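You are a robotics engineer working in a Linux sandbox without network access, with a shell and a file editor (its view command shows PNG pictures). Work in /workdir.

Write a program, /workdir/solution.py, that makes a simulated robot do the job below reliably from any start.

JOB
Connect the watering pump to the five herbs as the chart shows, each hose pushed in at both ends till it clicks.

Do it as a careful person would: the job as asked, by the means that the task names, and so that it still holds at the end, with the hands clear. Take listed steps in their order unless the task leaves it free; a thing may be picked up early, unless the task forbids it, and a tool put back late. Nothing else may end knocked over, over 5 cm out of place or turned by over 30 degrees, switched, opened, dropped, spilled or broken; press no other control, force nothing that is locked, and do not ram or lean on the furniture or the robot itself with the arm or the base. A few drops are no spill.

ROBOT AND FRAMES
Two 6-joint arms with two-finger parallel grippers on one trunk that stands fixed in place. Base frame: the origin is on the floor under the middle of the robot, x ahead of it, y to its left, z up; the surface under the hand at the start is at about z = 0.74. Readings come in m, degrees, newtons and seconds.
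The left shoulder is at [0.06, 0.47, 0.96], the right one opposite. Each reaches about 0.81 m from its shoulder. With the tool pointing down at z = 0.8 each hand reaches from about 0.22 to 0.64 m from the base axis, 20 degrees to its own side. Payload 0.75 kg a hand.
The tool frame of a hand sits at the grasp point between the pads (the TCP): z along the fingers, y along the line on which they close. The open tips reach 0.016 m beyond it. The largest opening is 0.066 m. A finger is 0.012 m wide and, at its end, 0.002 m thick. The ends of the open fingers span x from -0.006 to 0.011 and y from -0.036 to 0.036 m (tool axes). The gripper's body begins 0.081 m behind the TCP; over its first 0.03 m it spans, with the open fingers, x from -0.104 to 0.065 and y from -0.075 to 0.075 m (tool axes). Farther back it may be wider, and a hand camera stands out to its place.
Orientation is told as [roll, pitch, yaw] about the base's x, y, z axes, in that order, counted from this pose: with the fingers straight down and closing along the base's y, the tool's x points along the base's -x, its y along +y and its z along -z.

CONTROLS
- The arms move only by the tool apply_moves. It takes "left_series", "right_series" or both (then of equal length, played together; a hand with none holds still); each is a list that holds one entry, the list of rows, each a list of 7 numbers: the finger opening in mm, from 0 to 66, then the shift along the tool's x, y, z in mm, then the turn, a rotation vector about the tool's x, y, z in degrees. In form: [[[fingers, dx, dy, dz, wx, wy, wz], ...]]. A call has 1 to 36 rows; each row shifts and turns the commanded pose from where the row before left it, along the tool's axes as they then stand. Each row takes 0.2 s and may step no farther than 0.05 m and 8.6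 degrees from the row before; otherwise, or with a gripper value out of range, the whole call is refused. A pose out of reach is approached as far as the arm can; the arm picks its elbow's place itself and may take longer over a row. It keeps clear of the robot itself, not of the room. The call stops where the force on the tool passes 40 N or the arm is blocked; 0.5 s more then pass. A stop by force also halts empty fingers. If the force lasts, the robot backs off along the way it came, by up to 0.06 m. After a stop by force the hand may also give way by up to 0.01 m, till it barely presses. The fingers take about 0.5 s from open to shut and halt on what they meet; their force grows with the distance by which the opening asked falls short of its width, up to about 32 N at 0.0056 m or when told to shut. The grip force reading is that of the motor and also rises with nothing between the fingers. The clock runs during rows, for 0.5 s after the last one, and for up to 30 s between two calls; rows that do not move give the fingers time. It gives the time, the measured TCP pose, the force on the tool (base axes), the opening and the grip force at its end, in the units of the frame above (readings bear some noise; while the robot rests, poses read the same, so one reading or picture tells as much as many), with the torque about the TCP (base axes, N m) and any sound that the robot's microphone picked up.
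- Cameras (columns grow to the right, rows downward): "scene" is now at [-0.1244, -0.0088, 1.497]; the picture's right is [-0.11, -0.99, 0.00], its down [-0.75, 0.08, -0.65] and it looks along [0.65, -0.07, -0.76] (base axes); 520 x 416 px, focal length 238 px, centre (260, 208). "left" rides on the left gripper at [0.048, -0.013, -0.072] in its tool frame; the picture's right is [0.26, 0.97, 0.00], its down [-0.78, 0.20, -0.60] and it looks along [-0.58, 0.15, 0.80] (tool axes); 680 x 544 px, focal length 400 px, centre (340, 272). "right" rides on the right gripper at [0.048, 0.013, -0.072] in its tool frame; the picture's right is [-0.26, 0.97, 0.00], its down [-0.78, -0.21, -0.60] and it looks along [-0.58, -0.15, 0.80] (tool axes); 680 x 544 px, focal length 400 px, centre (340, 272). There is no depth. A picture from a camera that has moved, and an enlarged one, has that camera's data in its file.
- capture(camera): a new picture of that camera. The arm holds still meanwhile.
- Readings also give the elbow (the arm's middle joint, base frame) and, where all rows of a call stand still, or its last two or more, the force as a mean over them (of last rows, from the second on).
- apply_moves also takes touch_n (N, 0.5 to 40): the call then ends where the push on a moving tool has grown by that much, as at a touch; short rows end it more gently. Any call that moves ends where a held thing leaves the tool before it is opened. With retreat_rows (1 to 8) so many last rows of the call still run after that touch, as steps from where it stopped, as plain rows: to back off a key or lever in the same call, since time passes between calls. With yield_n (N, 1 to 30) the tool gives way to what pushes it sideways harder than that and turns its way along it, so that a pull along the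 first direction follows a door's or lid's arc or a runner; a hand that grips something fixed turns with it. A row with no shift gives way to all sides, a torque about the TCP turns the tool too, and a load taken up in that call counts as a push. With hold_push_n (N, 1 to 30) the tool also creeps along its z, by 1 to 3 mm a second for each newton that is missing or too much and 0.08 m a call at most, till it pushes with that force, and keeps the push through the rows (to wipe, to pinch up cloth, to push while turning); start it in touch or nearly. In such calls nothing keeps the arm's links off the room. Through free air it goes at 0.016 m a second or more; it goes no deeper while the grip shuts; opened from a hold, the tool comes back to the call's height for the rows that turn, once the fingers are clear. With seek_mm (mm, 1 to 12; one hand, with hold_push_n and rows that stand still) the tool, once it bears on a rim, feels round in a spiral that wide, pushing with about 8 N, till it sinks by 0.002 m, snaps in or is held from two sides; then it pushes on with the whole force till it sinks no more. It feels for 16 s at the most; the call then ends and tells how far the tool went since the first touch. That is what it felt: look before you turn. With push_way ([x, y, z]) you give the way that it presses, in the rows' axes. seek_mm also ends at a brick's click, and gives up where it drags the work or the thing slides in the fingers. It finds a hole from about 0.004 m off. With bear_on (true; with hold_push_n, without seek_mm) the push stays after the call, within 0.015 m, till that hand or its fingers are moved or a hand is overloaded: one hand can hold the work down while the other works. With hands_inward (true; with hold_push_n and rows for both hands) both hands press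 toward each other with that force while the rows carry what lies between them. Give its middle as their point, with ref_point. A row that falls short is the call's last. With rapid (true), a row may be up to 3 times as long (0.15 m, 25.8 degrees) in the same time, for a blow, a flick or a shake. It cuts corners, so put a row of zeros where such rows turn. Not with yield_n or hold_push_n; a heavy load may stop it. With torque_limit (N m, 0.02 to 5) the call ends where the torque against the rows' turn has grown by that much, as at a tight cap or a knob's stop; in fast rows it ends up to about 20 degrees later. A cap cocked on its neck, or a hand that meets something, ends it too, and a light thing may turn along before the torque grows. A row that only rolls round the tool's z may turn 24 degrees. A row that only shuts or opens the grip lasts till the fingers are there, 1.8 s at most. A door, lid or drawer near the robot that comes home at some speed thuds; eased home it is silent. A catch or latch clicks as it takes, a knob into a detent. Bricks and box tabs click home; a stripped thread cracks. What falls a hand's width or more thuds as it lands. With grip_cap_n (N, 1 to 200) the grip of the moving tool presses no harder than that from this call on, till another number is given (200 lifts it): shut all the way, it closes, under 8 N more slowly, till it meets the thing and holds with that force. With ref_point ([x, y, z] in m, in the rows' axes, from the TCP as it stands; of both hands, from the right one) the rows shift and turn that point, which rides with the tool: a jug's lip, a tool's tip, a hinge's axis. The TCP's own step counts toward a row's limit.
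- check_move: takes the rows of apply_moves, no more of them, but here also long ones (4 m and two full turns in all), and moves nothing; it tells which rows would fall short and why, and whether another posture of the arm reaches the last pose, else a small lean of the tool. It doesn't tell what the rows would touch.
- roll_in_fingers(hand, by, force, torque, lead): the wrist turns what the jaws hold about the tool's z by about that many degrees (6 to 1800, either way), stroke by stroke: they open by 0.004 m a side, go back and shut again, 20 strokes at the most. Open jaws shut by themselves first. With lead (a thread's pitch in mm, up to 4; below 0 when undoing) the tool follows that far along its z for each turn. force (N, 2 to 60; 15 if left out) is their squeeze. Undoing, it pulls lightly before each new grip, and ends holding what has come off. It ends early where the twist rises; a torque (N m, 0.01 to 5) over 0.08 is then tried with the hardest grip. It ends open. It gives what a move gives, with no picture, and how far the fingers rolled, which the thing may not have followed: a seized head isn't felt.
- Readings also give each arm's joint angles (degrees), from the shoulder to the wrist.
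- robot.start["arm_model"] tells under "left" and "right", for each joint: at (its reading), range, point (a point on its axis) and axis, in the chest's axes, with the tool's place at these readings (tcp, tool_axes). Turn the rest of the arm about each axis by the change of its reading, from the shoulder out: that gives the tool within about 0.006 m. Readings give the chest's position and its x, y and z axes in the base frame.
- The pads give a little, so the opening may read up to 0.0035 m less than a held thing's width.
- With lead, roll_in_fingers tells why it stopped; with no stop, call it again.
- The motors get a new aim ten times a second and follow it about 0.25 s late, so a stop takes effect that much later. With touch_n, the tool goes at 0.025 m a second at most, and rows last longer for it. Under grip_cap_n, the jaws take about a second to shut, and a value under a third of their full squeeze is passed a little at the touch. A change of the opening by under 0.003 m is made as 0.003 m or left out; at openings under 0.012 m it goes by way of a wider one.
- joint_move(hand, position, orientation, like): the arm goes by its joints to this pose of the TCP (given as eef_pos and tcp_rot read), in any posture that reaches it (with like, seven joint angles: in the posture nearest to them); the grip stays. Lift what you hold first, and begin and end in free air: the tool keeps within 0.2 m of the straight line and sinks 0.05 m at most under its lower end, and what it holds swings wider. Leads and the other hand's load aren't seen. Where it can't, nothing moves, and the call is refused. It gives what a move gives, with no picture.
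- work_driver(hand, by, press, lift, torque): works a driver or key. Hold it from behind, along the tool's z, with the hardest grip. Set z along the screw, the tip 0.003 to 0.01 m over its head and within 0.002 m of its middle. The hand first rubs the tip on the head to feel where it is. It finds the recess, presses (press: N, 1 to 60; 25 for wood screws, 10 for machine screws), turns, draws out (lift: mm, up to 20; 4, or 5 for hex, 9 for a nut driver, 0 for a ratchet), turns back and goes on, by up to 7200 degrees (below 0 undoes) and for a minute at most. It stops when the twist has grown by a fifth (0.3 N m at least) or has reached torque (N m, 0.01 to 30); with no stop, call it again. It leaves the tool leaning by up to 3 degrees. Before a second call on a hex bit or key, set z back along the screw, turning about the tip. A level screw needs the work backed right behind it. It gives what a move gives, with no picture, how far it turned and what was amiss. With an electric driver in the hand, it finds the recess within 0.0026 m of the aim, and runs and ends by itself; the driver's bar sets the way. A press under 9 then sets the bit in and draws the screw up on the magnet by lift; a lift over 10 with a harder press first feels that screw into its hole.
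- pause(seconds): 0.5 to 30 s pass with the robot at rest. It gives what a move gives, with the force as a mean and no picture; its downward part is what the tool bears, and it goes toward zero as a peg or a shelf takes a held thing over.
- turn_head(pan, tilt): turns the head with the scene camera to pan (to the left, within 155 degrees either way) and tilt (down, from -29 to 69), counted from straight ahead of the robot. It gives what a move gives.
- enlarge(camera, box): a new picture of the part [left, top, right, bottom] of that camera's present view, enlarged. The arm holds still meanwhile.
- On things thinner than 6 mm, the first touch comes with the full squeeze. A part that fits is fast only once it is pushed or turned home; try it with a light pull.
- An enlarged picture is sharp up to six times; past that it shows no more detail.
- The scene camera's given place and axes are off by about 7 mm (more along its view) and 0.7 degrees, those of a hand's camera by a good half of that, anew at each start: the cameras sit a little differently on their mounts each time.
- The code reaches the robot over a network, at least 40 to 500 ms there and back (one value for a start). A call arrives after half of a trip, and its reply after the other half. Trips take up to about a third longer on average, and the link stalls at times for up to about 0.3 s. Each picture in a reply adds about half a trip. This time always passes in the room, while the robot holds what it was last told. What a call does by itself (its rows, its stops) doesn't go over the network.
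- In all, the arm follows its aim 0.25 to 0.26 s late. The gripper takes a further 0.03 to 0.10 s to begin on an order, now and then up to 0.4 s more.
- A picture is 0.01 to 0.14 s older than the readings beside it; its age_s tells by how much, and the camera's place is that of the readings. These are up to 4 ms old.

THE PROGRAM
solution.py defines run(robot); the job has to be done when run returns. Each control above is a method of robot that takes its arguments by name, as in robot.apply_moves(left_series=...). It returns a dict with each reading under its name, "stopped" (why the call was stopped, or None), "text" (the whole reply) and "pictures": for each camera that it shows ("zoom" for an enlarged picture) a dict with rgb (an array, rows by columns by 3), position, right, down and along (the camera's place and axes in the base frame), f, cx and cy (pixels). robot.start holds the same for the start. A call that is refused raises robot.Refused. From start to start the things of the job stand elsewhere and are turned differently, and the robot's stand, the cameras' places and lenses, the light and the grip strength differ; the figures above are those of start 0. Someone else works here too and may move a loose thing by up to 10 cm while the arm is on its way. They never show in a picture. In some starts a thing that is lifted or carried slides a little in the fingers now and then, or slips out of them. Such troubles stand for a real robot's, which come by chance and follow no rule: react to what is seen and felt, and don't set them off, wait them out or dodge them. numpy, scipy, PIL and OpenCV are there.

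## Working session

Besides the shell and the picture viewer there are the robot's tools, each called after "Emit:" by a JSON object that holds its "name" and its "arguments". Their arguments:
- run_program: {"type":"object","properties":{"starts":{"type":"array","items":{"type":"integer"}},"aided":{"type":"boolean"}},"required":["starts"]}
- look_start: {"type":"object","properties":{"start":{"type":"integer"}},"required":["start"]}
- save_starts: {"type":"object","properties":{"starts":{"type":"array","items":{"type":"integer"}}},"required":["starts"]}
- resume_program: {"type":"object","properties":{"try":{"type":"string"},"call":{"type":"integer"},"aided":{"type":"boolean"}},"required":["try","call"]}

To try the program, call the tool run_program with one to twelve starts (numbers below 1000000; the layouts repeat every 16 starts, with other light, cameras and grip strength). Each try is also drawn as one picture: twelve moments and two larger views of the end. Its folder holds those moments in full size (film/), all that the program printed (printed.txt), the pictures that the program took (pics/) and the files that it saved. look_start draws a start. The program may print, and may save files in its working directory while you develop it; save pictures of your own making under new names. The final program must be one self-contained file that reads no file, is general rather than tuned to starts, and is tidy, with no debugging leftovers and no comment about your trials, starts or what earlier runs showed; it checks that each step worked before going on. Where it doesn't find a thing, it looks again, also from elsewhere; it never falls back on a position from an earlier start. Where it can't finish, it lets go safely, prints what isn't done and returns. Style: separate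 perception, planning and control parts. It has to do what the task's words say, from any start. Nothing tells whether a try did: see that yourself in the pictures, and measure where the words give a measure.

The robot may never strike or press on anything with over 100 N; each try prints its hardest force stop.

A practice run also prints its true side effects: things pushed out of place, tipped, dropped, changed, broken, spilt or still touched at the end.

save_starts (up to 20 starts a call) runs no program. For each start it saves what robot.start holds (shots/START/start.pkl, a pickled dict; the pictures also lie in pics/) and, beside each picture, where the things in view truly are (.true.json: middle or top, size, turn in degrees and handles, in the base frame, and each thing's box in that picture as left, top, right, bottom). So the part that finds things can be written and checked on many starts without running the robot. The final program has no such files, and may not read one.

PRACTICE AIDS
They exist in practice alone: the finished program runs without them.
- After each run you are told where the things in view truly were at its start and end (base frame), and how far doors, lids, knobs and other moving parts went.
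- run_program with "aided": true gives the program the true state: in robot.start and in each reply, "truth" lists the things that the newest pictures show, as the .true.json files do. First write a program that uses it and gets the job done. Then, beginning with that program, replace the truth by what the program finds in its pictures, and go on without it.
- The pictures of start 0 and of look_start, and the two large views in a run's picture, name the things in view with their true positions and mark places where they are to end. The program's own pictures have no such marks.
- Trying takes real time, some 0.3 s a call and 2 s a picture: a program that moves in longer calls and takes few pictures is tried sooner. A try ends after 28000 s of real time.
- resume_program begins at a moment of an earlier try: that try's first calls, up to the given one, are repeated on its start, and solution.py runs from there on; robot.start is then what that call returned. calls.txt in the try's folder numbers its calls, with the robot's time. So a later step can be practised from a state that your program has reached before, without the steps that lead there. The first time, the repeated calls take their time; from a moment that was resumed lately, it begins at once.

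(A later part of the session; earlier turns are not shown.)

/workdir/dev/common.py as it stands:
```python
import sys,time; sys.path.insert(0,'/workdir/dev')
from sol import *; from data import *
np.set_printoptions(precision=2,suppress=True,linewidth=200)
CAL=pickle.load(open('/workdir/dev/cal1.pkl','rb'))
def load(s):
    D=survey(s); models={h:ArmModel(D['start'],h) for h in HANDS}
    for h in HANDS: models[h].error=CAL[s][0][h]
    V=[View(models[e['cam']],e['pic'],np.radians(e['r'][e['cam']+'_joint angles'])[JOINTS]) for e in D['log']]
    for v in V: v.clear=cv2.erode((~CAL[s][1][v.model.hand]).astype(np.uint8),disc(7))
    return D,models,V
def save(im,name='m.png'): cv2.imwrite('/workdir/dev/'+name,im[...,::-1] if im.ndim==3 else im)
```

```bash
cd /workdir/dev && cat src/60_plan* src/70_control*
```

```text
# =============================================================== planning

PICK_OPENING, NEAR_OPENING, RELEASE_OPENING = 0.027, 0.019, 0.023
PUSHING_TILTS = (27, 22)
HOVER = np.array([0.015, 0.0, -0.07])
STANDOFF = 0.036
SELF_MARGIN = 0.007


def edge_points(corners, spacing):
    """Points along the lines between all the corners."""
    return np.vstack([np.linspace(a, b, int(np.linalg.norm(b - a) / spacing) + 2)
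                      for a, b in itertools.combinations(corners, 2) if np.linalg.norm(b - a) > 1e-6])


FINGER_CLOUD = np.vstack([edge_points(FINGER[:, corner], 0.004) for corner in range(4)])
HOUSING_CLOUD = np.vstack([edge_points(grid(*box.T), 0.025) for box in GRIPPER_BOXES])


def both_fingers(points, opening):
    opened = points + opening / 2 * LEFT
    return np.vstack([opened, opened * [1, -1, 1]])


def box_distance(points, low, high):
    beyond = np.maximum(low - points, points - high)
    return float((np.linalg.norm(np.maximum(beyond, 0), axis=1) + np.minimum(beyond.max(axis=1), 0)).min())


def gripper_points(tool, opening):
    return tool.to_world(np.vstack([both_fingers(FINGER_CLOUD, opening), HOUSING_CLOUD]))


def platform_distance(points):
    return box_distance(points, np.array([-1, -1, 0]), np.array([PLATFORM_X, 1, PLATFORM_Z]))


def plug_distance(points, pose):
    local = pose.to_local(points)
    across = np.hypot(local[:, 1], local[:, 2])
    body = np.hypot(np.maximum(np.abs(local[:, 0]) - BODY_HALF, 0), np.maximum(across - BODY_R, 0))
    ends = np.hypot(np.maximum(np.abs(local[:, 0]) - TIP_END, 0), np.maximum(across - TIP_R, 0))
    return float(np.minimum(body, ends).min())


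@dataclass
class Bench:
    """What is known to stand and lie on the table."""
    outlets: list
    herbs: list
    chart: dict = field(default_factory=dict)
    loose: list = field(default_factory=list)
    seated: dict = field(default_factory=dict)

    def front_gap(self, places):
        """How far before the nearest front each place lies."""
        gaps = []
        for socket in self.outlets + self.herbs:
            local = socket.pose.to_local(places)
            gaps.append(np.hypot(np.maximum(-local[..., 0], 0), np.maximum(np.abs(local[..., 1]) - 0.06, 0)))
        return np.min(gaps, axis=0)

    def floor(self, places):
        """Whether a plug could lie at each place."""
        return (places[..., 0] > PLATFORM_X) & (self.front_gap(places) > 0.004)

    def note(self, plugs):
        """Take in plugs that were just seen; each replaces the nearest one that is too many or too close."""
        for plug in sorted(plugs, key=lambda plug: plug.quality):
            alike = sorted((other for other in self.loose if other.colour == plug.colour),
                           key=lambda other: np.linalg.norm(other.pose.p - plug.pose.p))
            count = len(alike) + list(self.seated.values()).count(plug.colour)
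            if alike and (count >= 2 or np.linalg.norm(alike[0].pose.p - plug.pose.p) < 0.04):
                self.loose.remove(alike[0])
            elif count >= 2:
                continue
            self.loose.append(plug)

    def plug_for(self, colour, socket):
        """The loose plug for a socket; of two, the left one goes to the left socket."""
        side = np.sign(sum(socket.pose.p[1] - end.pose.p[1] for end in self.chart[colour]))
        return max((plug for plug in self.loose if plug.colour == colour),
                   key=lambda plug: side * plug.pose.p[1], default=None)

    def open_ends(self):
        """The colours and sockets that the chart asks for and that are not joined yet."""
        return [(colour, socket) for colour, ends in self.chart.items() for socket in ends if socket not in self.seated]

    def anchor(self, colour):
        """Where the hose of this colour leaves a socket, if it does."""
        return next((socket.plug_pose(SEATED_DEPTH).to_world(CONE_END * AHEAD)
                     for socket, seated in self.seated.items() if seated == colour), None)

    def clearance(self, tool, opening, but=None, top=FRONT_TOP):
        """How far the gripper keeps from the platform, the fronts up to a height, and all plugs but one."""
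        points = gripper_points(tool, opening)
        gaps = [platform_distance(points)]
        gaps += [box_distance(socket.pose.to_local(points), np.array([0, -0.06, -1]),
                              np.array([0.2, 0.06, top - SOCKET_Z]))
                 for socket in self.outlets + self.herbs if np.linalg.norm((socket.pose.p - tool.p)[:2]) < 0.3]
        plugs = [plug.pose for plug in self.loose if plug is not but]
        plugs += [socket.plug_pose(SEATED_DEPTH) for socket in self.seated]
        return min(gaps + [plug_distance(points, pose) for pose in plugs if np.linalg.norm(pose.p - tool.p) < 0.12])


def strain(model, tool):
    """How awkward a pose is for an arm: zero when easy, infinite when out of reach."""
    q = model.posture(tool)
    if q is None:
        return np.inf
    return max(0.0, model.stretch(tool) - 0.54) / 0.03 + max(0.0, 25 - np.degrees(q[4])) / 8


def crowding(gap):
    return np.inf if gap < 0.0015 else max(0.0, 0.008 - gap) / 0.003


@dataclass
class Grasp:
    """A way to take a lying plug: the fingers tilted toward its tip, and rolled about its axis."""
    hand: str
    tilt_deg: float
    roll_deg: float
    backward: bool = False
    along: float = 0.0
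    depth: float = 0.0055

    def tool(self, plug_pose, opening):
        """The tool's pose with the fingers as far down the plug's sides as the table lets them at this opening."""
        rotation = plug_pose.R @ turn(np.radians(self.roll_deg) * AHEAD) @ tool_rotation(
            0, -self.tilt_deg, 180 * self.backward)
        tool = Pose(plug_pose.to_world(self.along * AHEAD), rotation).moved([0, 0, self.depth] - FINGER_END)
        lowest = tool.to_world(both_fingers(FINGER[0], opening))[:, 2].min()
        return tool.moved([0, 0, min(0.0, (TABLE_Z + 0.0012 - lowest) / rotation[2, 2])])

    def held(self, plug_pose):
        """The plug's pose in the tool's axes once it is taken."""
        rolled = Pose(plug_pose.p, plug_pose.R @ turn(np.radians(self.roll_deg) * AHEAD))
        return self.tool(plug_pose, 2 * BODY_R).inverse() @ rolled

    def cost(self, model, bench, plug):
        tool = self.tool(plug.pose, PICK_OPENING)
        cost = crowding(bench.clearance(tool, PICK_OPENING, but=plug)) + (self.roll_deg / 12) ** 2
        for pose in (tool, tool.moved(HOVER)):
            cost += strain(model, pose) / 2 if np.isfinite(cost) else 0.0
        if np.isfinite(cost):
            as_read = model.read_pose(model.posture(tool))
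            cost += crowding(platform_distance(gripper_points(as_read, PICK_OPENING)) - SELF_MARGIN)
        return cost


def best_roll(model, bench, socket, held, but=None):
    """The cost of pushing a held plug into a socket, and the roll about its axis that is best for this."""
    options = [(np.inf, 0.0)]
    for roll in np.radians([0, 8, -8, 16, -16, 24, -24, 32, -32]):
        seated, before = (socket.plug_pose(depth, roll) @ held.inverse() for depth in (SEATED_DEPTH, -STANDOFF))
        cost = (roll / 0.3) ** 2
        if cost < min(options)[0]:
            cost += crowding(bench.clearance(seated, RELEASE_OPENING, but) + 0.002)
            options.append((cost + max(strain(model, seated), strain(model, before)), roll))
    return min(options)


def approach(model, socket, held, roll, depth):
    """The tool's pose with a held plug's tip at a depth in a socket, or before it.

    The way curves in from one side, so that even the first joint keeps turning one way.
    """
    tool = socket.plug_pose(depth, roll) @ held.inverse()
    side = np.sign((model.wrist(socket.plug_pose(0.0, roll) @ held.inverse()) - model.points[1]) @ socket.pose.R[:, 1])
    return tool.shifted(side * 0.008 * (min(depth, 0.0) / STANDOFF) ** 2 * socket.pose.R[:, 1])


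def fit_to_push(held):
    """Whether a plug sits in the fingers so that it can be pushed into a socket."""
    tilt_deg = np.degrees(np.arctan2(held.R[2, 0], -held.R[0, 0]))
    along, _, depth = held.to_local(FINGER_END) * [1, 1, -1]
    return 16 < tilt_deg < 40 and -0.009 < along < 0.007 and -0.001 < abs(depth) < 0.012


def direct_grasps(models, bench, plug, socket):
    """The grasps with which a plug can go straight on into a socket, each with its cost, the best first."""
    options = []
    for hand, tilt in itertools.product(HANDS, PUSHING_TILTS):
        push = best_roll(models[hand], bench, socket, Grasp(hand, tilt, 0).held(plug.pose), but=plug)[0]
        for roll in (0, 10, -10, 18, -18) if np.isfinite(push) else ():
            grasp = Grasp(hand, tilt, roll)
            options.append((push + grasp.cost(models[hand], bench, plug) + (PUSHING_TILTS[0] - tilt) / 5, grasp))
    return sorted((option for option in options if np.isfinite(option[0])), key=lambda option: option[0])


def rough_grasps(models, bench, plug):
    """The grasps that are good enough to lay a plug elsewhere, the best first."""
    grasps = itertools.starmap(Grasp, itertools.product(HANDS, (25, 12, 0, -12), (0, 12, -12, 22, -22, 32, -32),
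                                                        (False, True)))
    options = [(grasp.cost(models[grasp.hand], bench, plug) + grasp.backward, grasp) for grasp in grasps]
    return sorted((option for option in options if np.isfinite(option[0])), key=lambda option: option[0])


def resting_place(models, bench, hand, held, plug, socket):
    """The tool's pose to lay a held plug where it is easy to take on to its socket, or else nearer to that; or None."""
    anchor, places = bench.anchor(plug.colour), []
    others = np.array([other.pose.p for other in bench.loose if other is not plug] + [np.zeros(3)])
    for x, y, yaw in grid(np.arange(0.28, 0.46, 0.025), np.arange(-0.5, 0.5, 0.025), np.radians([0, 25, -25, 50, -50])):
        pose = lying([x, y, TABLE_Z + BODY_R + 0.001], yaw_of(plug.axis) + yaw)
        room = np.linalg.norm(others - pose.p, axis=1).min()
        if room > 0.045 and bench.front_gap(pose.p) > (0.11 if bench.seated else 0.07) and (
                anchor is None or np.linalg.norm(anchor - pose.p) < HOSE_LENGTH - 0.06):
            way = np.linalg.norm(pose.p - plug.pose.p) + 0.8 * np.linalg.norm(pose.p - socket.pose.p)
            places.append((way / 0.04 + abs(yaw) * 2 + max(0.0, 0.08 - room) / 0.015, pose))
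    pushers = [other for other in HANDS if np.isfinite(best_roll(
        models[other], bench, socket, Grasp(other, PUSHING_TILTS[0], 0).held(plug.pose), but=plug)[0])]
    options = []
    for cost, pose in sorted(places, key=lambda place: place[0])[:150]:
        if options and cost > min(option[0] for option in options):
            break
        laid = Plug(plug.colour, pose, 1.0)
        tool = pose @ held.inverse()
        cost += strain(models[hand], tool) + crowding(bench.clearance(tool, PICK_OPENING, but=plug))
        if np.isfinite(cost):
            onward = [Grasp(other, PUSHING_TILTS[0], 0).cost(models[other], bench, laid) for other in pushers]
            options.append((cost + 2 * min(onward + [6.0]), tool))
    return min(options, key=lambda option: option[0])[1] if options else None


def route(model, bench, start, goal, opening, step):
    """Postures from one to a pose, by a way high enough to keep clear; None if there is none."""
    end = model.posture(goal)
    if end is None:
        return None

    def gap(q):
        return bench.clearance(model.true_pose(q), opening, top=LEAVES_TOP)

    ways = []
    for lift in (0.0, 0.03, 0.06, 0.1, 0.15):
        stops = [start]
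        for pose in (model.true_pose(start), goal) if lift else ():
            stops.append(model.posture(pose.shifted(lift * (UP + 0.5 * np.sign(0.33 - pose.p[0]) * AHEAD))))
        stops = [q for q in stops if q is not None] + [end]
        way = [q for first, last in zip(stops, stops[1:]) for q in model.path(first, last, step)]
        ways.append((min(map(gap, way)), way))
        if ways[-1][0] >= min(0.015, gap(start) - 0.002, gap(end) - 0.002):
            return way
    return max(ways, key=lambda option: option[0])[1]


def viewpoints(model, bench, place, distance, row, orientations):
    """Poses of the tool from which its camera sees a place clear of the fingers, at this slope from its axis."""
    sight = model.true_mount().to_world(distance * unit(np.array([0.0, row, 1.0])))
    for orientation in orientations:
        rotation = tool_rotation(*orientation)
        tool = Pose(place - rotation @ sight, rotation)
        if np.isfinite(strain(model, tool)) and bench.clearance(tool, WIDE_OPEN, top=LEAVES_TOP) > 0.015:
            yield tool


def search_places(bench, colour, socket):
    """Where to look for a plug, the likeliest place first, and from how many sides."""
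    known, anchor = bench.plug_for(colour, socket), bench.anchor(colour)
    likely = known.pose.p if known else socket.pose.to_world([-0.12, 0, TABLE_Z - SOCKET_Z])
    if anchor is not None and np.linalg.norm(likely - anchor) > HOSE_LENGTH:
        likely = (anchor + HOSE_LENGTH * unit(likely - anchor)) * [1, 1, 0] + TABLE_Z * UP
    spread = grid([0.25, 0.40], np.arange(-0.525, 0.55, 0.15), [TABLE_Z])
    spread = sorted(spread, key=lambda place: np.linalg.norm(place - likely))
    return [(likely, 2)] + [(place, 1) for place in spread[:6]] + [(place, 3) for place in spread]


def next_ends(bench):
    """The open ends in a good order.

    The hoses that lie nearest to the fronts come first, before others hang over them;
    and of each hose first the end that drags its other plug less.
    """
    def rank(end):
        colour, socket = end
        plugs = [plug for plug in bench.loose if plug.colour == colour]
        others = [plug for plug in plugs if plug is not bench.plug_for(colour, socket)]
        return (min([bench.front_gap(plug.pose.p) for plug in plugs] + [1.0]), colour,
                sum(np.linalg.norm(plug.pose.p - socket.pose.p) for plug in others))

    return sorted(bench.open_ends(), key=rank)


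# ================================================================ control

class Setback(Exception):
    """A step did not work out."""


def pose_of(reading, hand):
    return Pose(np.array(reading[hand + "_eef_pos"], float), tool_rotation(*reading[hand + "_tcp_rot"]))


class Arm:
    """Brings one hand to true poses, in spite of its soft and sticky joints.

    A joint rests below its aim by its `sag`, and stays behind by half its `slack` more, whichever way it goes.
    """
    STIFFNESS = np.array([80.0, 215.0, 215.0, 84.0, 160.0, 9.5])
    USUAL_SLACK = np.radians([0.4, 1.2, 0.8, 0.1, 0.1, 0.1])

    def __init__(self, robot, model):
        self.robot, self.model, self.hand = robot, model, model.hand
        self.opening, self.bias = WIDE_OPEN, np.zeros(3)
        self.sag, self.slack, self.way = np.zeros(6), self.USUAL_SLACK, np.zeros(6)
        self.sounds = []
        self.note(robot.start)
        self.take_command()

    def note(self, reading):
        self.reading = reading
        angles = np.radians(reading[self.hand + "_joint angles"])[JOINTS]
        self.q = self.model.solve_read(pose_of(reading, self.hand).shifted(self.bias), angles, damping=1e-4)
        self.width = reading[self.hand + "_grip_width"]
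        self.sounds += [line for line in reading.get("text", "").splitlines() if line.startswith("heard")]
        [dbg("SOUND", reading["time"], line) for line in reading.get("text", "").splitlines() if line.startswith("heard")]  #DBG

    def heard(self, sound):
        """Whether this was among the sounds since the last time of asking."""
        sounds, self.sounds = self.sounds, []
        return any(sound in line for line in sounds)

    def take_command(self):
        self.command, self.aim = self.model.read_pose(self.q), self.q

    @property
    def pose(self):
        return self.model.true_pose(self.q)

    def rows(self, poses):
        """The rows that lead the command through poses, with shifts as fine as the robot takes them; and their end."""
        rows, at = [], self.command
        for pose in poses:
            shift = np.round(1000 * at.to_local(pose.p), 1)
            turned = np.round(np.degrees(rotvec(at.R.T @ pose.R)), 2)
            rows.append([1000 * self.opening, *shift.tolist(), *turned.tolist()])
            at = at @ Pose(shift / 1000, turn(np.radians(turned)))
        return rows, at

    def play(self, aims, rest=0):
        """Send the joints' aim through these postures, then wait some rows."""
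        poses = [self.command]
        for aim in aims:
            poses += poses[-1].steps_to(self.model.read_pose(aim), 0.045, np.radians(8))
        rows, self.command = self.rows(poses[1:])
        rows += [[1000 * self.opening] + [0.0] * 6] * rest
        self.aim = self.model.solve_read(self.command, aims[-1] if aims else self.aim)
        for first in range(0, len(rows), 36):
            self.note(self.robot.apply_moves(**{self.hand + "_series": [rows[first:first + 36]]}))
            if self.reading["stopped"]:
                dbg("STOP", self.reading["text"][:400])  #DBG
                self.take_command()
                raise Setback(f"the {self.hand} arm stopped: {self.reading['stopped']}")

    @property
    def lag(self):
        return self.sag + self.way * self.slack / 2

    def lever(self):
        return np.linalg.norm(self.model.jacobian(self.q)[:3], axis=0) + 0.03

    def learn_sag(self, before):
        """Correct the sag by what the joints show that moved or fell behind; small misses are mostly jitter."""
        miss, lever = self.aim - self.q - self.lag, self.lever()
        telling = (self.way * (self.q - before) * lever > 0.0005) | (self.way * miss > 0)
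        self.sag = self.sag + telling * miss * np.minimum(1.0, 0.35 + np.abs(miss) * lever / 0.004)

    def measure_slack(self):
        lags, middle = [], self.aim
        for way in (1, -1):
            for degrees in (1.5, 2.0, 2.5):
                self.play([middle + way * np.radians(degrees)], rest=1)
                lags.append(way * (self.aim - self.q))
        dbg("slack", np.round(np.degrees(2 * np.mean(lags, axis=0)), 2).tolist())  #DBG
        self.slack = np.clip(2 * np.mean(lags, axis=0), 0.5 * self.USUAL_SLACK, 2 * self.USUAL_SLACK)

    def can_follow(self, postures):
        """Whether the robot would go through these postures without meeting itself."""
        rows, _ = self.rows(self.model.read_pose(q + self.sag) for q in postures)
        reply = self.robot.check_move(**{self.hand + "_series": [rows]})
        dbg("check", reply["text"][:300]) if "every row is in reach" not in reply["text"] else 0  #DBG
        return "every row is in reach" in reply["text"]

    def follow(self, postures):
        """Travel through postures."""
        before = ([self.q] + postures)[-2]
        self.way = np.sign(postures[-1] - before)
        lags = np.linspace(self.aim - self.q, self.lag, len(postures) + 1)[1:]
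        self.play([q + lag for q, lag in zip(postures, lags)])
        lag = self.aim - self.q
        self.sag = np.clip(self.sag, lag - self.slack / 2, lag + self.slack / 2)
        self.learn_sag(np.where(np.abs(postures[-1] - before) > self.slack, before, self.q))

    def glide(self, goal, step=0.006):
        """Go straight to a near pose, with each joint aimed past its slack."""
        before = self.q
        wanted = self.model.solve_true(goal, before)
        self.way = np.where(np.abs(wanted - before) * self.lever() > 0.0012, np.sign(wanted - before), self.way)
        self.play([q + self.lag for q in self.model.path(before, wanted, step)], rest=1)
        self.learn_sag(before)

    def settle(self, goal, within, rounds=4):
        for _ in range(rounds):
            self.glide(goal)
            if np.linalg.norm(self.pose.p - goal.p) < within:
                break

    def press(self, goal, force, point):
        """Aim at a pose, and so far past it that a force acts at a point."""
        wanted = self.model.solve_true(goal, self.q)
        torques = self.model.jacobian(wanted).T @ np.r_[force, np.cross(point - goal.p, force)]
        self.play(list(np.linspace(self.aim, wanted + self.lag + torques / self.STIFFNESS, 4)[1:]))

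    def relax(self):
        """Stop pressing on what the hand touches."""
        for _ in range(2):
            self.play([(self.aim + self.q + self.sag) / 2, self.q + self.sag], rest=1)

    def grip(self, opening):
        self.opening = opening
        self.play([], rest=4)

    def look(self):
        picture = self.robot.capture(camera=self.hand)
        view = View(self.model, picture["pictures"][self.hand], self.q, self.width)
        view.truth = picture.get("truth")  #DBG
        self.bias = self.model.read_pose(view.q).p - pose_of(self.reading, self.hand).p
        self.q = view.q
        return view
```

```bash
cd /workdir/dev && cat src/80_job* src/99_dbg* build.py lg.py vw.py
```

```text
# ================================================================ the job

# Places and orientations of the left hand; the right hand takes their mirror images.
PARKED = ((0.30, 0.42, 1.02), (0, 0, 0))
SURVEY = (((0.30, 0.10, 0.98), (0, 0, -15)), ((0.28, 0.05, 0.90), (-10, -20, 10)), ((0.28, 0.22, 0.90), (15, -20, -20)),
          ((0.30, 0.25, 0.90), (0, -10, 90)), ((0.30, 0.15, 0.95), (0, 10, 50)), ((0.36, 0.12, 0.98), (0, 30, 0)),
          ((0.36, 0.38, 0.98), (0, 30, 0)), ((0.30, 0.36, 0.98), (0, 0, 0)))
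REACHING_OUT = ((0.36, 0.12, 0.92), (0, -20, 0))

# Ways to look at a place: the distance, the slope from the camera's axis, and the hand's orientations to choose from.
AT_TABLE = (0.26, -0.12, ((0, 20, 0), (0, 10, 40), (0, 10, -40), (0, 0, 0), (0, 0, 80), (0, 0, -80), (0, -15, 0)))
AT_FRONT = (0.24, -0.25, ((0, -15, 0), (0, -15, 25), (0, -15, -25), (0, -30, 0), (0, 0, 0)))
AT_CHART = (0.58, -0.35, ((0, -45, 0), (0, -38, 0), (0, -45, 15), (0, -45, -15), (0, -52, 0)))

APPROACH_GAPS, LOOKING_GAPS = (STANDOFF, 0.025, 0.016, 0.010, 0.006, 0.003), (STANDOFF, 0.016)
ENTRY_OFFSETS_MM = ((0, 0), (0, 0), (0, 1.2), (0, -1.2), (1.4, 0), (-1.4, 0))
PUSH_FORCES = (5, 11, 16, 20, 23, 26, 29)
ATTEMPTS, ROUNDS, TIME_LIMIT = 6, 3, 6000


def mirrored(hand, place, orientation):
    side = SIDE[hand]
    return Pose(np.multiply(place, [1, side, 1]), tool_rotation(*np.multiply(orientation, [side, 1, side])))


class Job:
    def __init__(self, robot):
        self.models = {hand: ArmModel(robot.start, hand) for hand in HANDS}
        self.arms = {hand: Arm(robot, self.models[hand]) for hand in HANDS}
        self.bench = Bench([], [])
        self.parked, self.visited = set(), set()
        self.held = None

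    @property
    def time(self):
        return max(arm.reading["time"] for arm in self.arms.values())

    # ------------------------------------------------------------ moving about

    def travel(self, arm, goal, step=0.035):
        way = route(arm.model, self.bench, arm.q, goal, arm.width, step)
        if way is None:
            raise Setback(f"the {arm.hand} hand cannot reach there")
        self.parked.discard(arm.hand)
        arm.follow(way)

    def park(self, hand):
        if hand not in self.parked:
            self.travel(self.arms[hand], mirrored(hand, *PARKED))
            self.parked.add(hand)

    def use(self, hand):
        """The arm of this hand, with the other one out of its way."""
        self.park(OTHER[hand])
        return self.arms[hand]

    def withdraw(self, arm):
        """Draw the fingers back along themselves."""
        start = arm.pose
        arm.glide(start.moved([0, 0, -0.012]))
        arm.glide(start.moved([0, 0, -0.07]), step=0.015)

    # ------------------------------------------------------------ looking

    def views_of(self, place, way, count=1):
        """Look at a place from so many sides, one after the other."""
        hands = HANDS if place[1] > 0 else HANDS[::-1]
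        tools = ((hand, tool) for hand in hands for tool in viewpoints(self.models[hand], self.bench, place, *way))
        for hand, tool in itertools.islice(tools, count):
            arm = self.use(hand)
            arm.opening = WIDE_OPEN
            self.travel(arm, tool)
            yield arm.look()

    def survey(self):
        """Look all over the table, calibrate the arms and find the sockets and plugs; gives the views."""
        calibration, views = Calibration(self.models), []
        for shift in ((0, 0, 0), (0, 0.07, 0.02), (0.02, -0.04, 0.04)):
            fresh = []
            for hand in HANDS:
                arm, own = self.use(hand), []
                for place, orientation in SURVEY:
                    self.travel(arm, mirrored(hand, np.add(place, shift), orientation))
                    own.append(arm.look())
                self.travel(arm, mirrored(hand, *REACHING_OUT))
                arm.measure_slack()
                calibration.add_fingers(own)
                fresh += own
            for view in fresh:
                calibration.add_grain(view, 0.06)
            views += fresh
            miss = calibration.solve()
            self.bench = Bench(*find_sockets(views))
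            dbg("calibration %.2f" % (miss * 1000), "sockets", len(self.bench.outlets), len(self.bench.herbs))  #DBG
            if miss < 0.0012 and len(self.bench.outlets) == len(self.bench.herbs) == len(HOSE_COLOURS):
                for view in views:
                    self.bench.note(plugs_in(view, self.bench))
                return views
        raise Setback("the pump and the five herbs are not in sight")

    def study_chart(self, views):
        """Read the chart, and the signs over the sockets that it refers to."""
        bench = self.bench
        for count, side in enumerate((0.0, -0.12, 0.12, -0.25, 0.25)):
            signs = {**read_numbers(bench.outlets, views), **read_labels(bench.herbs, views)}
            for socket, sign in signs.items():
                if len(sign) <= count // 2:
                    views += self.views_of(socket.pose.p + LABEL_RISE * UP, AT_FRONT, count // 2 + 1)
            numbers, labels = read_numbers(bench.outlets, views), read_labels(bench.herbs, views)
            for view in self.views_of(bench.outlets[2].pose.to_world([0.3, side, 0.1]), AT_CHART, 1 + (count == 0)):
                keep("chart", view)  #DBG
                bench.chart = read_chart(view, numbers, labels) or {}
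                if bench.chart:
                    dbg("chart", {c: (bench.outlets.index(a), bench.herbs.index(b)) for c, (a, b) in bench.chart.items()})  #DBG
                    return
        raise Setback("the chart cannot be read")

    def locate(self, colour, socket):
        """Look for the loose plug that is to go into a socket."""
        for count, (place, sides) in enumerate(search_places(self.bench, colour, socket)):
            for view in self.views_of(place, AT_TABLE, sides):
                seen = plugs_in(view, self.bench)
                self.bench.note(seen)
                keep("locate", view, colour=colour)  #DBG
                dbg("locate", colour, place * 1000, [(p.colour[:3], *(p.pose.p[:2] * 1000).astype(int).tolist(), round(p.quality, 2)) for p in seen])  #DBG
                wanted = self.bench.plug_for(colour, socket)
                fresh = [plug for plug in self.bench.loose if plug.colour == colour and plug in seen]
                if wanted in fresh or (fresh and count > 4):
                    return wanted if wanted in fresh else fresh[0]
        raise Setback(f"no loose {colour} plug is in sight")

    def depth_in(self, colour, socket, views):
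        """How deep a plug of this colour sits in a socket, or None; looks anew unless earlier views show it home."""
        around = socket.plug_pose(SEATED_DEPTH).to_world(np.vstack([BODY, CONE]))
        depths = []
        for view in itertools.chain(views[-1:], self.views_of(around.mean(axis=0), AT_FRONT, 3)):
            views.append(view)
            keep("socket", view, colour=colour, socket=socket.pose)  #DBG
            depth = depth_in_socket(view, colour, socket) if view.shows(around) else None
            if depth is not None:
                depths.append(depth)
                if depth > SEATED_DEPTH - 0.002:
                    break
        return max(depths, default=None)

    def check_hold(self, arm):
        """Look how the plug now sits in the fingers; gives the view."""
        view = arm.look()
        seen = fit_held_plug(view, self.held.colour, self.held.pose)
        keep("held", view, colour=seen.colour, held=seen.pose)  #DBG
        dbg("held", held_text(seen.pose), "q %.2f" % seen.quality, "w", arm.width, true_plug(view, seen.colour, (view.tool @ seen.pose).p))  #DBG
        if arm.width < 1.4 * BODY_R or seen.quality < 0.1:
            raise Setback(f"the {seen.colour} plug is not between the fingers")
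        self.held = seen
        return view

    # ------------------------------------------------------------ handling plugs

    def feasible(self, options, plug):
        """The first of the grasps that the robot can reach without meeting itself, or None."""
        for _, grasp in options[:8]:
            arm, tool = self.use(grasp.hand), grasp.tool(plug.pose, PICK_OPENING)
            if abs(arm.width - PICK_OPENING) > 0.003:
                arm.grip(PICK_OPENING)
            above, down = arm.model.posture(tool.moved(HOVER)), arm.model.posture(tool)
            if arm.can_follow(arm.model.path(arm.q, above, 0.1)[-30:] + [down]):
                return grasp
        return None

    def grab(self, grasp, plug):
        """Close the fingers on a plug; gives the arm."""
        arm = self.use(grasp.hand)
        arm.opening = PICK_OPENING
        self.travel(arm, grasp.tool(plug.pose, PICK_OPENING).moved(HOVER))
        for back in (0.024, 0.009):
            view = arm.look()
            seen = fit_lying_plug(view, plug.colour, plug.pose.p)
            keep("hover", view, colour=plug.colour, plug=plug.pose)  #DBG
            dbg("pick sees", (seen.pose.p - plug.pose.p) * 1000, "yaw %.1f q %.2f" % (np.degrees(yaw_of(seen.axis)), seen.quality), true_plug(view, seen.colour, seen.pose.p))  #DBG
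            if seen.quality < 0.35 or seen.axis @ plug.axis < 0.95:
                raise Setback(f"the {plug.colour} plug does not lie where it lay")
            plug.pose = seen.pose
            arm.glide(grasp.tool(plug.pose, PICK_OPENING).moved([0, 0, -back]), step=0.015)
        arm.glide(grasp.tool(plug.pose, PICK_OPENING).moved([0, 0, -0.003]))
        arm.settle(grasp.tool(plug.pose, PICK_OPENING), within=0.0015, rounds=2)
        dbg("down", arm.pose.to_local(grasp.tool(plug.pose, PICK_OPENING).p) * 1000)  #DBG
        if grasp.roll_deg:
            arm.grip(NEAR_OPENING)
            arm.glide(grasp.tool(plug.pose, 2 * BODY_R))
        arm.grip(0.0)
        place = arm.pose.to_local(plug.pose.p) * [1, 0, 1]
        dbg("grip", arm.width, held_text(Pose(place, grasp.held(plug.pose).R)))  #DBG
        if not 1.6 * BODY_R < arm.width < 2.02 * BODY_R:
            keep("badgrip", arm.look(), colour=plug.colour)  #DBG
            raise Setback(f"the fingers did not close on the {plug.colour} plug alone")
        self.held = Plug(plug.colour, Pose(place, grasp.held(plug.pose).R), 1.0)
        return arm

    def release(self, arm, opening):
        self.held = None
        arm.grip(opening)
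        self.withdraw(arm)

    def lay_down(self, arm, socket):
        """Lay the held plug where it is easy to take on to its socket, or else straight below."""
        colour, pose = self.held.colour, arm.pose @ self.held.pose
        plug = Plug(colour, lying([*pose.p[:2], TABLE_Z + BODY_R], yaw_of(pose.R[:, 0])), 1.0)
        tool = resting_place(self.models, self.bench, arm.hand, self.held.pose, plug, socket)
        if tool is None:
            tool = arm.pose.shifted(plug.pose.p + 0.004 * UP - pose.p)
        self.travel(arm, tool.shifted(0.06 * UP), step=0.025)
        arm.glide(tool.shifted(0.006 * UP), step=0.012)
        arm.glide(tool)
        pose = arm.pose @ self.held.pose
        self.bench.note([Plug(colour, lying([*pose.p[:2], TABLE_Z + BODY_R], yaw_of(pose.R[:, 0])), 1.0)])
        dbg("laid", pose.p * 1000)  #DBG
        self.release(arm, PICK_OPENING)

    def tip(self, arm, socket):
        """Where the held plug's tip is, in the axes of a socket."""
        return socket.pose.to_local((arm.pose @ self.held.pose).to_world(TIP_END * AHEAD))

    def line_up(self, arm, socket, roll, offset, rays):
        """Bring the held plug's tip just before a socket; gives the socket as aimed at."""
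        middle = fuse_sights(socket.pose.p, rays)
        for gap in APPROACH_GAPS + (0.002, 0.002):
            target = Socket(Pose(middle, socket.pose.R).moved(offset))
            arm.glide(approach(arm.model, target, self.held.pose, roll, -gap), step=0.012)
            dbg("  glide", self.tip(arm, target) * 1000)  #DBG
            if gap in LOOKING_GAPS:
                view = self.check_hold(arm)
                if not fit_to_push(self.held.pose):
                    raise Setback(f"the {self.held.colour} plug has shifted in the fingers")
                sight = sight_socket(view, Pose(middle, socket.pose.R), beside_plug(view, self.held.pose))
                if sight is not None:
                    rays.append((view.camera.p, unit(sight - view.camera.p)))
                    middle = fuse_sights(socket.pose.p, rays)
                dbg("sight", None if sight is None else socket.pose.to_local(sight) * 1000, "fused", socket.pose.to_local(middle) * 1000)  #DBG
            if gap <= APPROACH_GAPS[-1] and np.linalg.norm(self.tip(arm, target)[1:]) < 0.0011:
                break
        return target

    def enter(self, arm, target, roll):
        """Feed the plug's tip into the hole; tells whether it went in rather than met the rim."""
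        for depth, force in ((0.001, 0), (0.003, 3), (0.005, 7)):
            arm.press(approach(arm.model, target, self.held.pose, roll, depth), force * target.pose.R[:, 0], target.pose.p)
            tip = self.tip(arm, target)
            dbg("  enter", tip * 1000, arm.reading[arm.hand + "_wrist_force"])  #DBG
            if np.linalg.norm(tip[1:]) > 0.003:
                return False
        return tip[0] > 0.0025

    def push_home(self, arm, target):
        """Push harder and harder till the plug clicks, and let go; tells whether it clicked."""
        inward = target.pose.R[:, 0]
        home = arm.pose.shifted((SEATED_DEPTH - self.tip(arm, target)[0]) * inward)
        arm.heard("")
        clicked = False
        for force in PUSH_FORCES:
            arm.press(home, force * inward, target.pose.p)
            dbg("  push", force, self.tip(arm, target) * 1000, arm.reading[arm.hand + "_wrist_force"])  #DBG
            clicked = arm.heard("snap")
            if clicked:
                break
        arm.relax()
        dbg("  relaxed", self.tip(arm, target) * 1000, arm.reading[arm.hand + "_wrist_force"])  #DBG
        self.release(arm, RELEASE_OPENING)
        return clicked and not arm.heard("pop")

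    def insert(self, arm, socket, roll):
        """Carry the held plug to a socket and push it in; tells whether it clicked."""
        self.travel(arm, approach(arm.model, socket, self.held.pose, roll, -STANDOFF).shifted(0.045 * UP), step=0.025)
        self.visited.add(socket)
        rays = []
        for offset in ENTRY_OFFSETS_MM:
            target = self.line_up(arm, socket, roll, np.r_[0, offset] / 1000, rays)
            if self.enter(arm, target, roll):
                return self.push_home(arm, target)
            dbg("RIM")  #DBG
            arm.relax()
            arm.glide(arm.pose.shifted(-0.012 * socket.pose.R[:, 0]))
        raise Setback(f"the {self.held.colour} plug does not go in")

    def push_again(self, colour, socket, depth):
        """Take hold of a plug that hangs in its socket and push it home; tells whether it clicked."""
        plug = Plug(colour, socket.plug_pose(depth), 1.0)
        grasp = self.feasible(direct_grasps(self.models, self.bench, plug, socket), plug)
        if grasp is None:
            raise Setback(f"the {colour} plug in the socket cannot be reached")
        arm = self.grab(grasp, plug)
        self.check_hold(arm)
        return self.push_home(arm, socket)

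    def fetch(self, colour, socket, attempt):
        """Take a loose plug to its socket, or else to a better place; tells whether it clicked home."""
        plug = self.locate(colour, socket)
        grasp = (self.feasible(direct_grasps(self.models, self.bench, plug, socket), plug)
                 or self.feasible(rough_grasps(self.models, self.bench, plug), plug))
        dbg("PLAN", colour, socket.pose.p * 1000, plug.pose.p * 1000, grasp, "t", self.time)  #DBG
        if grasp is None:
            raise Setback(f"the {colour} plug cannot be reached")
        grasp.along, grasp.depth = ((0, 0.0055), (0, 0.0055), (-0.005, 0.003), (0.003, 0.003))[attempt % 4]
        arm = self.grab(grasp, plug)
        self.bench.loose.remove(plug)
        self.withdraw(arm)
        self.check_hold(arm)
        cost, roll = best_roll(arm.model, self.bench, socket, self.held.pose)
        dbg("roll %.0f cost %.1f" % (np.degrees(roll), cost))  #DBG
        if np.isfinite(cost) and fit_to_push(self.held.pose):
            return self.insert(arm, socket, roll)
        self.lay_down(arm, socket)
        return False

    def recover(self, socket):
        """Bring the hands back to free air, empty."""
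        for arm in [self.arms[hand] for hand in HANDS if hand not in self.parked] * 2:
            try:
                arm.relax()
                if self.held and arm.width > BODY_R:
                    back = max(0.0, 0.07 - self.bench.front_gap(arm.pose.p))
                    arm.glide(arm.pose.shifted(-back * socket.pose.R[:, 0]), step=0.01)
                    self.lay_down(arm, socket)
                elif arm.pose.p[2] < FRONT_TOP or not arm.opening:
                    if self.held:
                        pose = arm.pose @ self.held.pose
                        self.bench.note([Plug(self.held.colour, lying([*pose.p[:2], TABLE_Z + BODY_R], 0.0), 0.0)])
                    self.release(arm, PICK_OPENING)
                return
            except Setback as setback:
                print(f"While backing away: {setback}.")

    def connect(self, colour, socket):
        """Try to get a plug of this colour home in a socket."""
        for attempt in range(ATTEMPTS):
            if socket in self.bench.seated or self.time > TIME_LIMIT:
                return
            try:
                depth = self.depth_in(colour, socket, []) if socket in self.visited else None
                self.visited.discard(socket)
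                if self.fetch(colour, socket, attempt) if depth is None else self.push_again(colour, socket, depth):
                    self.bench.seated[socket] = colour
                    dbg("DONE", colour, "t", self.time)  #DBG
            except Setback as setback:
                print(f"Trying again: {setback}.")
                dbg("SETBACK", setback)  #DBG
                self.recover(socket)

    def inspect(self):
        """Look whether the plugs that clicked are all still home."""
        views = []
        for socket in sorted(self.bench.seated, key=lambda socket: -socket.pose.p[1]):
            depth = self.depth_in(self.bench.seated[socket], socket, views)
            if depth is None or depth < SEATED_DEPTH - 0.003:
                print(f"The {self.bench.seated.pop(socket)} plug has come out of its socket.")
                self.visited.add(socket)

    def run(self):
        self.study_chart(self.survey())
        for _ in range(ROUNDS):
            for colour, socket in next_ends(self.bench):
                self.connect(colour, socket)
            self.inspect()
            if not self.bench.open_ends():
                break
        for hand in HANDS:
            self.park(hand)
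        dbg("END", self.time, len(self.bench.open_ends()))  #DBG


def run(robot):
    Job(robot).run()
#DBGFILE


import pickle
np.set_printoptions(precision=1, suppress=True, linewidth=200)
LOG = []
KEPT = [0]


def dbg(*a):
    if not LOG:
        LOG.append(open("out.txt", "w"))
    print(*a, file=LOG[0], flush=True)


def held_text(pose):
    a = pose.R[:, 0]
    return "x %.1f z %.1f tilt %.1f" % (pose.p[0] * 1000, pose.p[2] * 1000, np.degrees(np.arctan2(a[2], -a[0])))


def true_plug(view, colour, near):
    L = [t for t in getattr(view, "truth", None) or [] if t["name"] == colour + " plug"]
    tag = " #%d" % KEPT[0]
    if not L:
        return tag
    t = min(L, key=lambda t: np.linalg.norm(np.array(t["centre"]) - near))
    return "| truth-est %s tilt %s" % ((np.array(t["centre"]) - near) * 1000, t.get("tilt")) + tag


def keep(kind, view, **more):
    KEPT[0] += 1
    more = {k: (v.p, v.R) if isinstance(v, Pose) else v for k, v in more.items()}
    with open("views.pkl", "ab") as f:
        pickle.dump(dict(n=KEPT[0], kind=kind, hand=view.model.hand, q=view.q, f=view.f, centre=view.centre, error=view.model.error,
                         rgb=cv2.imencode(".jpg", view.rgb, [cv2.IMWRITE_JPEG_QUALITY, 98, cv2.IMWRITE_JPEG_SAMPLING_FACTOR, cv2.IMWRITE_JPEG_SAMPLING_FACTOR_444])[1],
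                         camera=(view.camera.p, view.camera.R), tool=(view.tool.p, view.tool.R), width=view.opening, truth=getattr(view, "truth", None), **more), f)
# build.py [dev|final|exp.py]
import glob,sys,re
mode=sys.argv[1] if len(sys.argv)>1 else ''
parts=[open(f).read() for f in sorted(glob.glob('/workdir/dev/src/*.py'))]
src=''.join(parts)
open('/workdir/dev/sol.py','w').write(src)
if mode=='final':
    src=''.join(l for p in parts if not p.startswith('#DBGFILE') for l in p.splitlines(True) if not l.rstrip().endswith('#DBG'))
    open('/workdir/solution.py','w').write(src)
elif mode=='dev': open('/workdir/solution.py','w').write(src)
elif mode: open('/workdir/solution.py','w').write(src+open(mode).read())
# compact log: lg.py run [from_line]
import sys,re,glob
d=glob.glob('/workdir/runs/'+sys.argv[1])[0]
t0=float(sys.argv[2]) if len(sys.argv)>2 else 0; t1=float(sys.argv[3]) if len(sys.argv)>3 else 1e9
cur=[];t=0;last='';checks=0
def out(l):
    if t0<=t<=t1: print(l)
L=open(d+'/out.txt').read().splitlines()
for i,l in enumerate(L):
    l=re.sub(r' +',' ',l.strip()).replace('[ ','[').replace(' ]',']').replace('. ',' ').replace('.]',']')
    k=l.split(' ')[0]
    m=re.search(r' t ([\d.]+)$',l)
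    if m and k in('PLAN','DONE'): t=float(m.group(1))
    if k.startswith(('left_','right_')) or k in('likeness','slack','glide','sight','down','pick','relaxed','chest','head'): continue
    if k=='check': checks+=1; continue
    if k=='locate': cur.append('L'); continue
    if k=='held': m=re.match(r'held x (\S+) z (\S+) tilt (\S+) q (\S+).*#(\d+)',l); last='h(%s %s %s q%s #%s)'%m.groups(); continue
    if k=='enter': cur=[c for c in cur if not c.startswith('e[')]+['e'+l[6:l.index(']')+1]]; continue
    if k=='push': cur=[c for c in cur if not c.startswith('p ')]+['p '+l[5:l.index(']')+1]]; continue
    if k=='PLAN':
        m=re.match(r"PLAN (\w+) \[(\S+) (\S+) \S+\] \[(\S+) (\S+) (\S+)\] (.*) t (\S+)",l); g=m.group(7)
        if g!='None': g=re.sub(r"Grasp\(hand='(.)\w+', tilt_deg=(\S+), roll_deg=(\S+), backward=(.)\w+.*",r'\1 \2/\3 \4',g)
        cur.append('%s t%s %s y%d (%d,%d) %s%s'%('PLAN',m.group(8),m.group(1),float(m.group(3)),float(m.group(4)),float(m.group(5)),g,' checks%d'%checks if checks else '')); checks=0; continue
    if k in('grip','roll','RIM','SOUND','STOP','in'):
        cur.append(l[:60].replace('heard: ','').replace('SOUND ','S').replace('in socket','IS')); continue
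    out(' '.join(cur+[last,l[:130]])); cur=[]; last=''
out(' '.join(cur))
from common import *
import sol
sol.dbg=lambda *a: print('   ',*a)
def kept(run):
    d=glob.glob(f'/workdir/runs/{run}')[0]; s=int(d.split('start')[1])
    st=pickle.load(open(f'/workdir/shots/{s%16}/start.pkl','rb'))
    out={}
    with open(d+'/views.pkl','rb') as f:
        while True:
            try: e=pickle.load(f)
            except EOFError: break
            out[e['n']]=e
    return st,out
def view_of(st,e):
    m=ArmModel(st,e['hand']); m.error=e['error']
    if 'mount' in e: m.mount=Pose(*e['mount'])
    v=View.__new__(View); v.model=m; v.rgb=cv2.imdecode(e['rgb'],1); v.f=e['f']; v.centre=e['centre']; v.q=e['q']; v.opening=e['width']; v.place(); v.truth=e['truth']
    if 'camera' in e: v.camera=Pose(*e['camera']); v.tool=Pose(*e['tool'])
    return v
def montage(ims,cols,scale,name='m.png'):
    ims=[cv2.resize(i,None,fx=scale,fy=scale,interpolation=cv2.INTER_AREA) for i in ims]
    while len(ims)%cols: ims.append(np.zeros_like(ims[0]))
    save(np.vstack([np.hstack(ims[i:i+cols]) for i in range(0,len(ims),cols)]),name)
def upright(v,text=''):
    im=np.ascontiguousarray(v.rgb[::-1,::-1]); cv2.putText(im,text,(5,530),0,0.9,(255,255,255),2); return im
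if __name__=='__main__':
    st,K=kept(sys.argv[1]); sel=sys.argv[4:]
    E=[e for n,e in K.items() if str(n) in sel or e['kind'] in sel]
    montage([upright(view_of(st,e),'%d %s %s'%(e['n'],e['kind'],e.get('colour',''))) for e in E[:24]],int(sys.argv[2]),float(sys.argv[3]))
```

```bash
cd /workdir/dev && cat common.py && python vw.py 022_start0 3 0.6 chart && cp m.png m0.png && python vw.py 022_start4 3 0.6 chart && python - <<'E'
from PIL import Image
a=Image.open('m0.png');b=Image.open('m.png')
c=Image.new('RGB',(max(a.width,b.width),a.height+b.height));c.paste(a,(0,0));c.paste(b,(0,a.height));c.save('m.png')
E
```

```text
import sys,time; sys.path.insert(0,'/workdir/dev')
from sol import *; from data import *
np.set_printoptions(precision=2,suppress=True,linewidth=200)
CAL=pickle.load(open('/workdir/dev/cal1.pkl','rb'))
def load(s):
    D=survey(s); models={h:ArmModel(D['start'],h) for h in HANDS}
    for h in HANDS: models[h].error=CAL[s][0][h]
    V=[View(models[e['cam']],e['pic'],np.radians(e['r'][e['cam']+'_joint angles'])[JOINTS]) for e in D['log']]
    for v in V: v.clear=cv2.erode((~CAL[s][1][v.model.hand]).astype(np.uint8),disc(7))
    return D,models,V
def save(im,name='m.png'): cv2.imwrite('/workdir/dev/'+name,im[...,::-1] if im.ndim==3 else im)
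```

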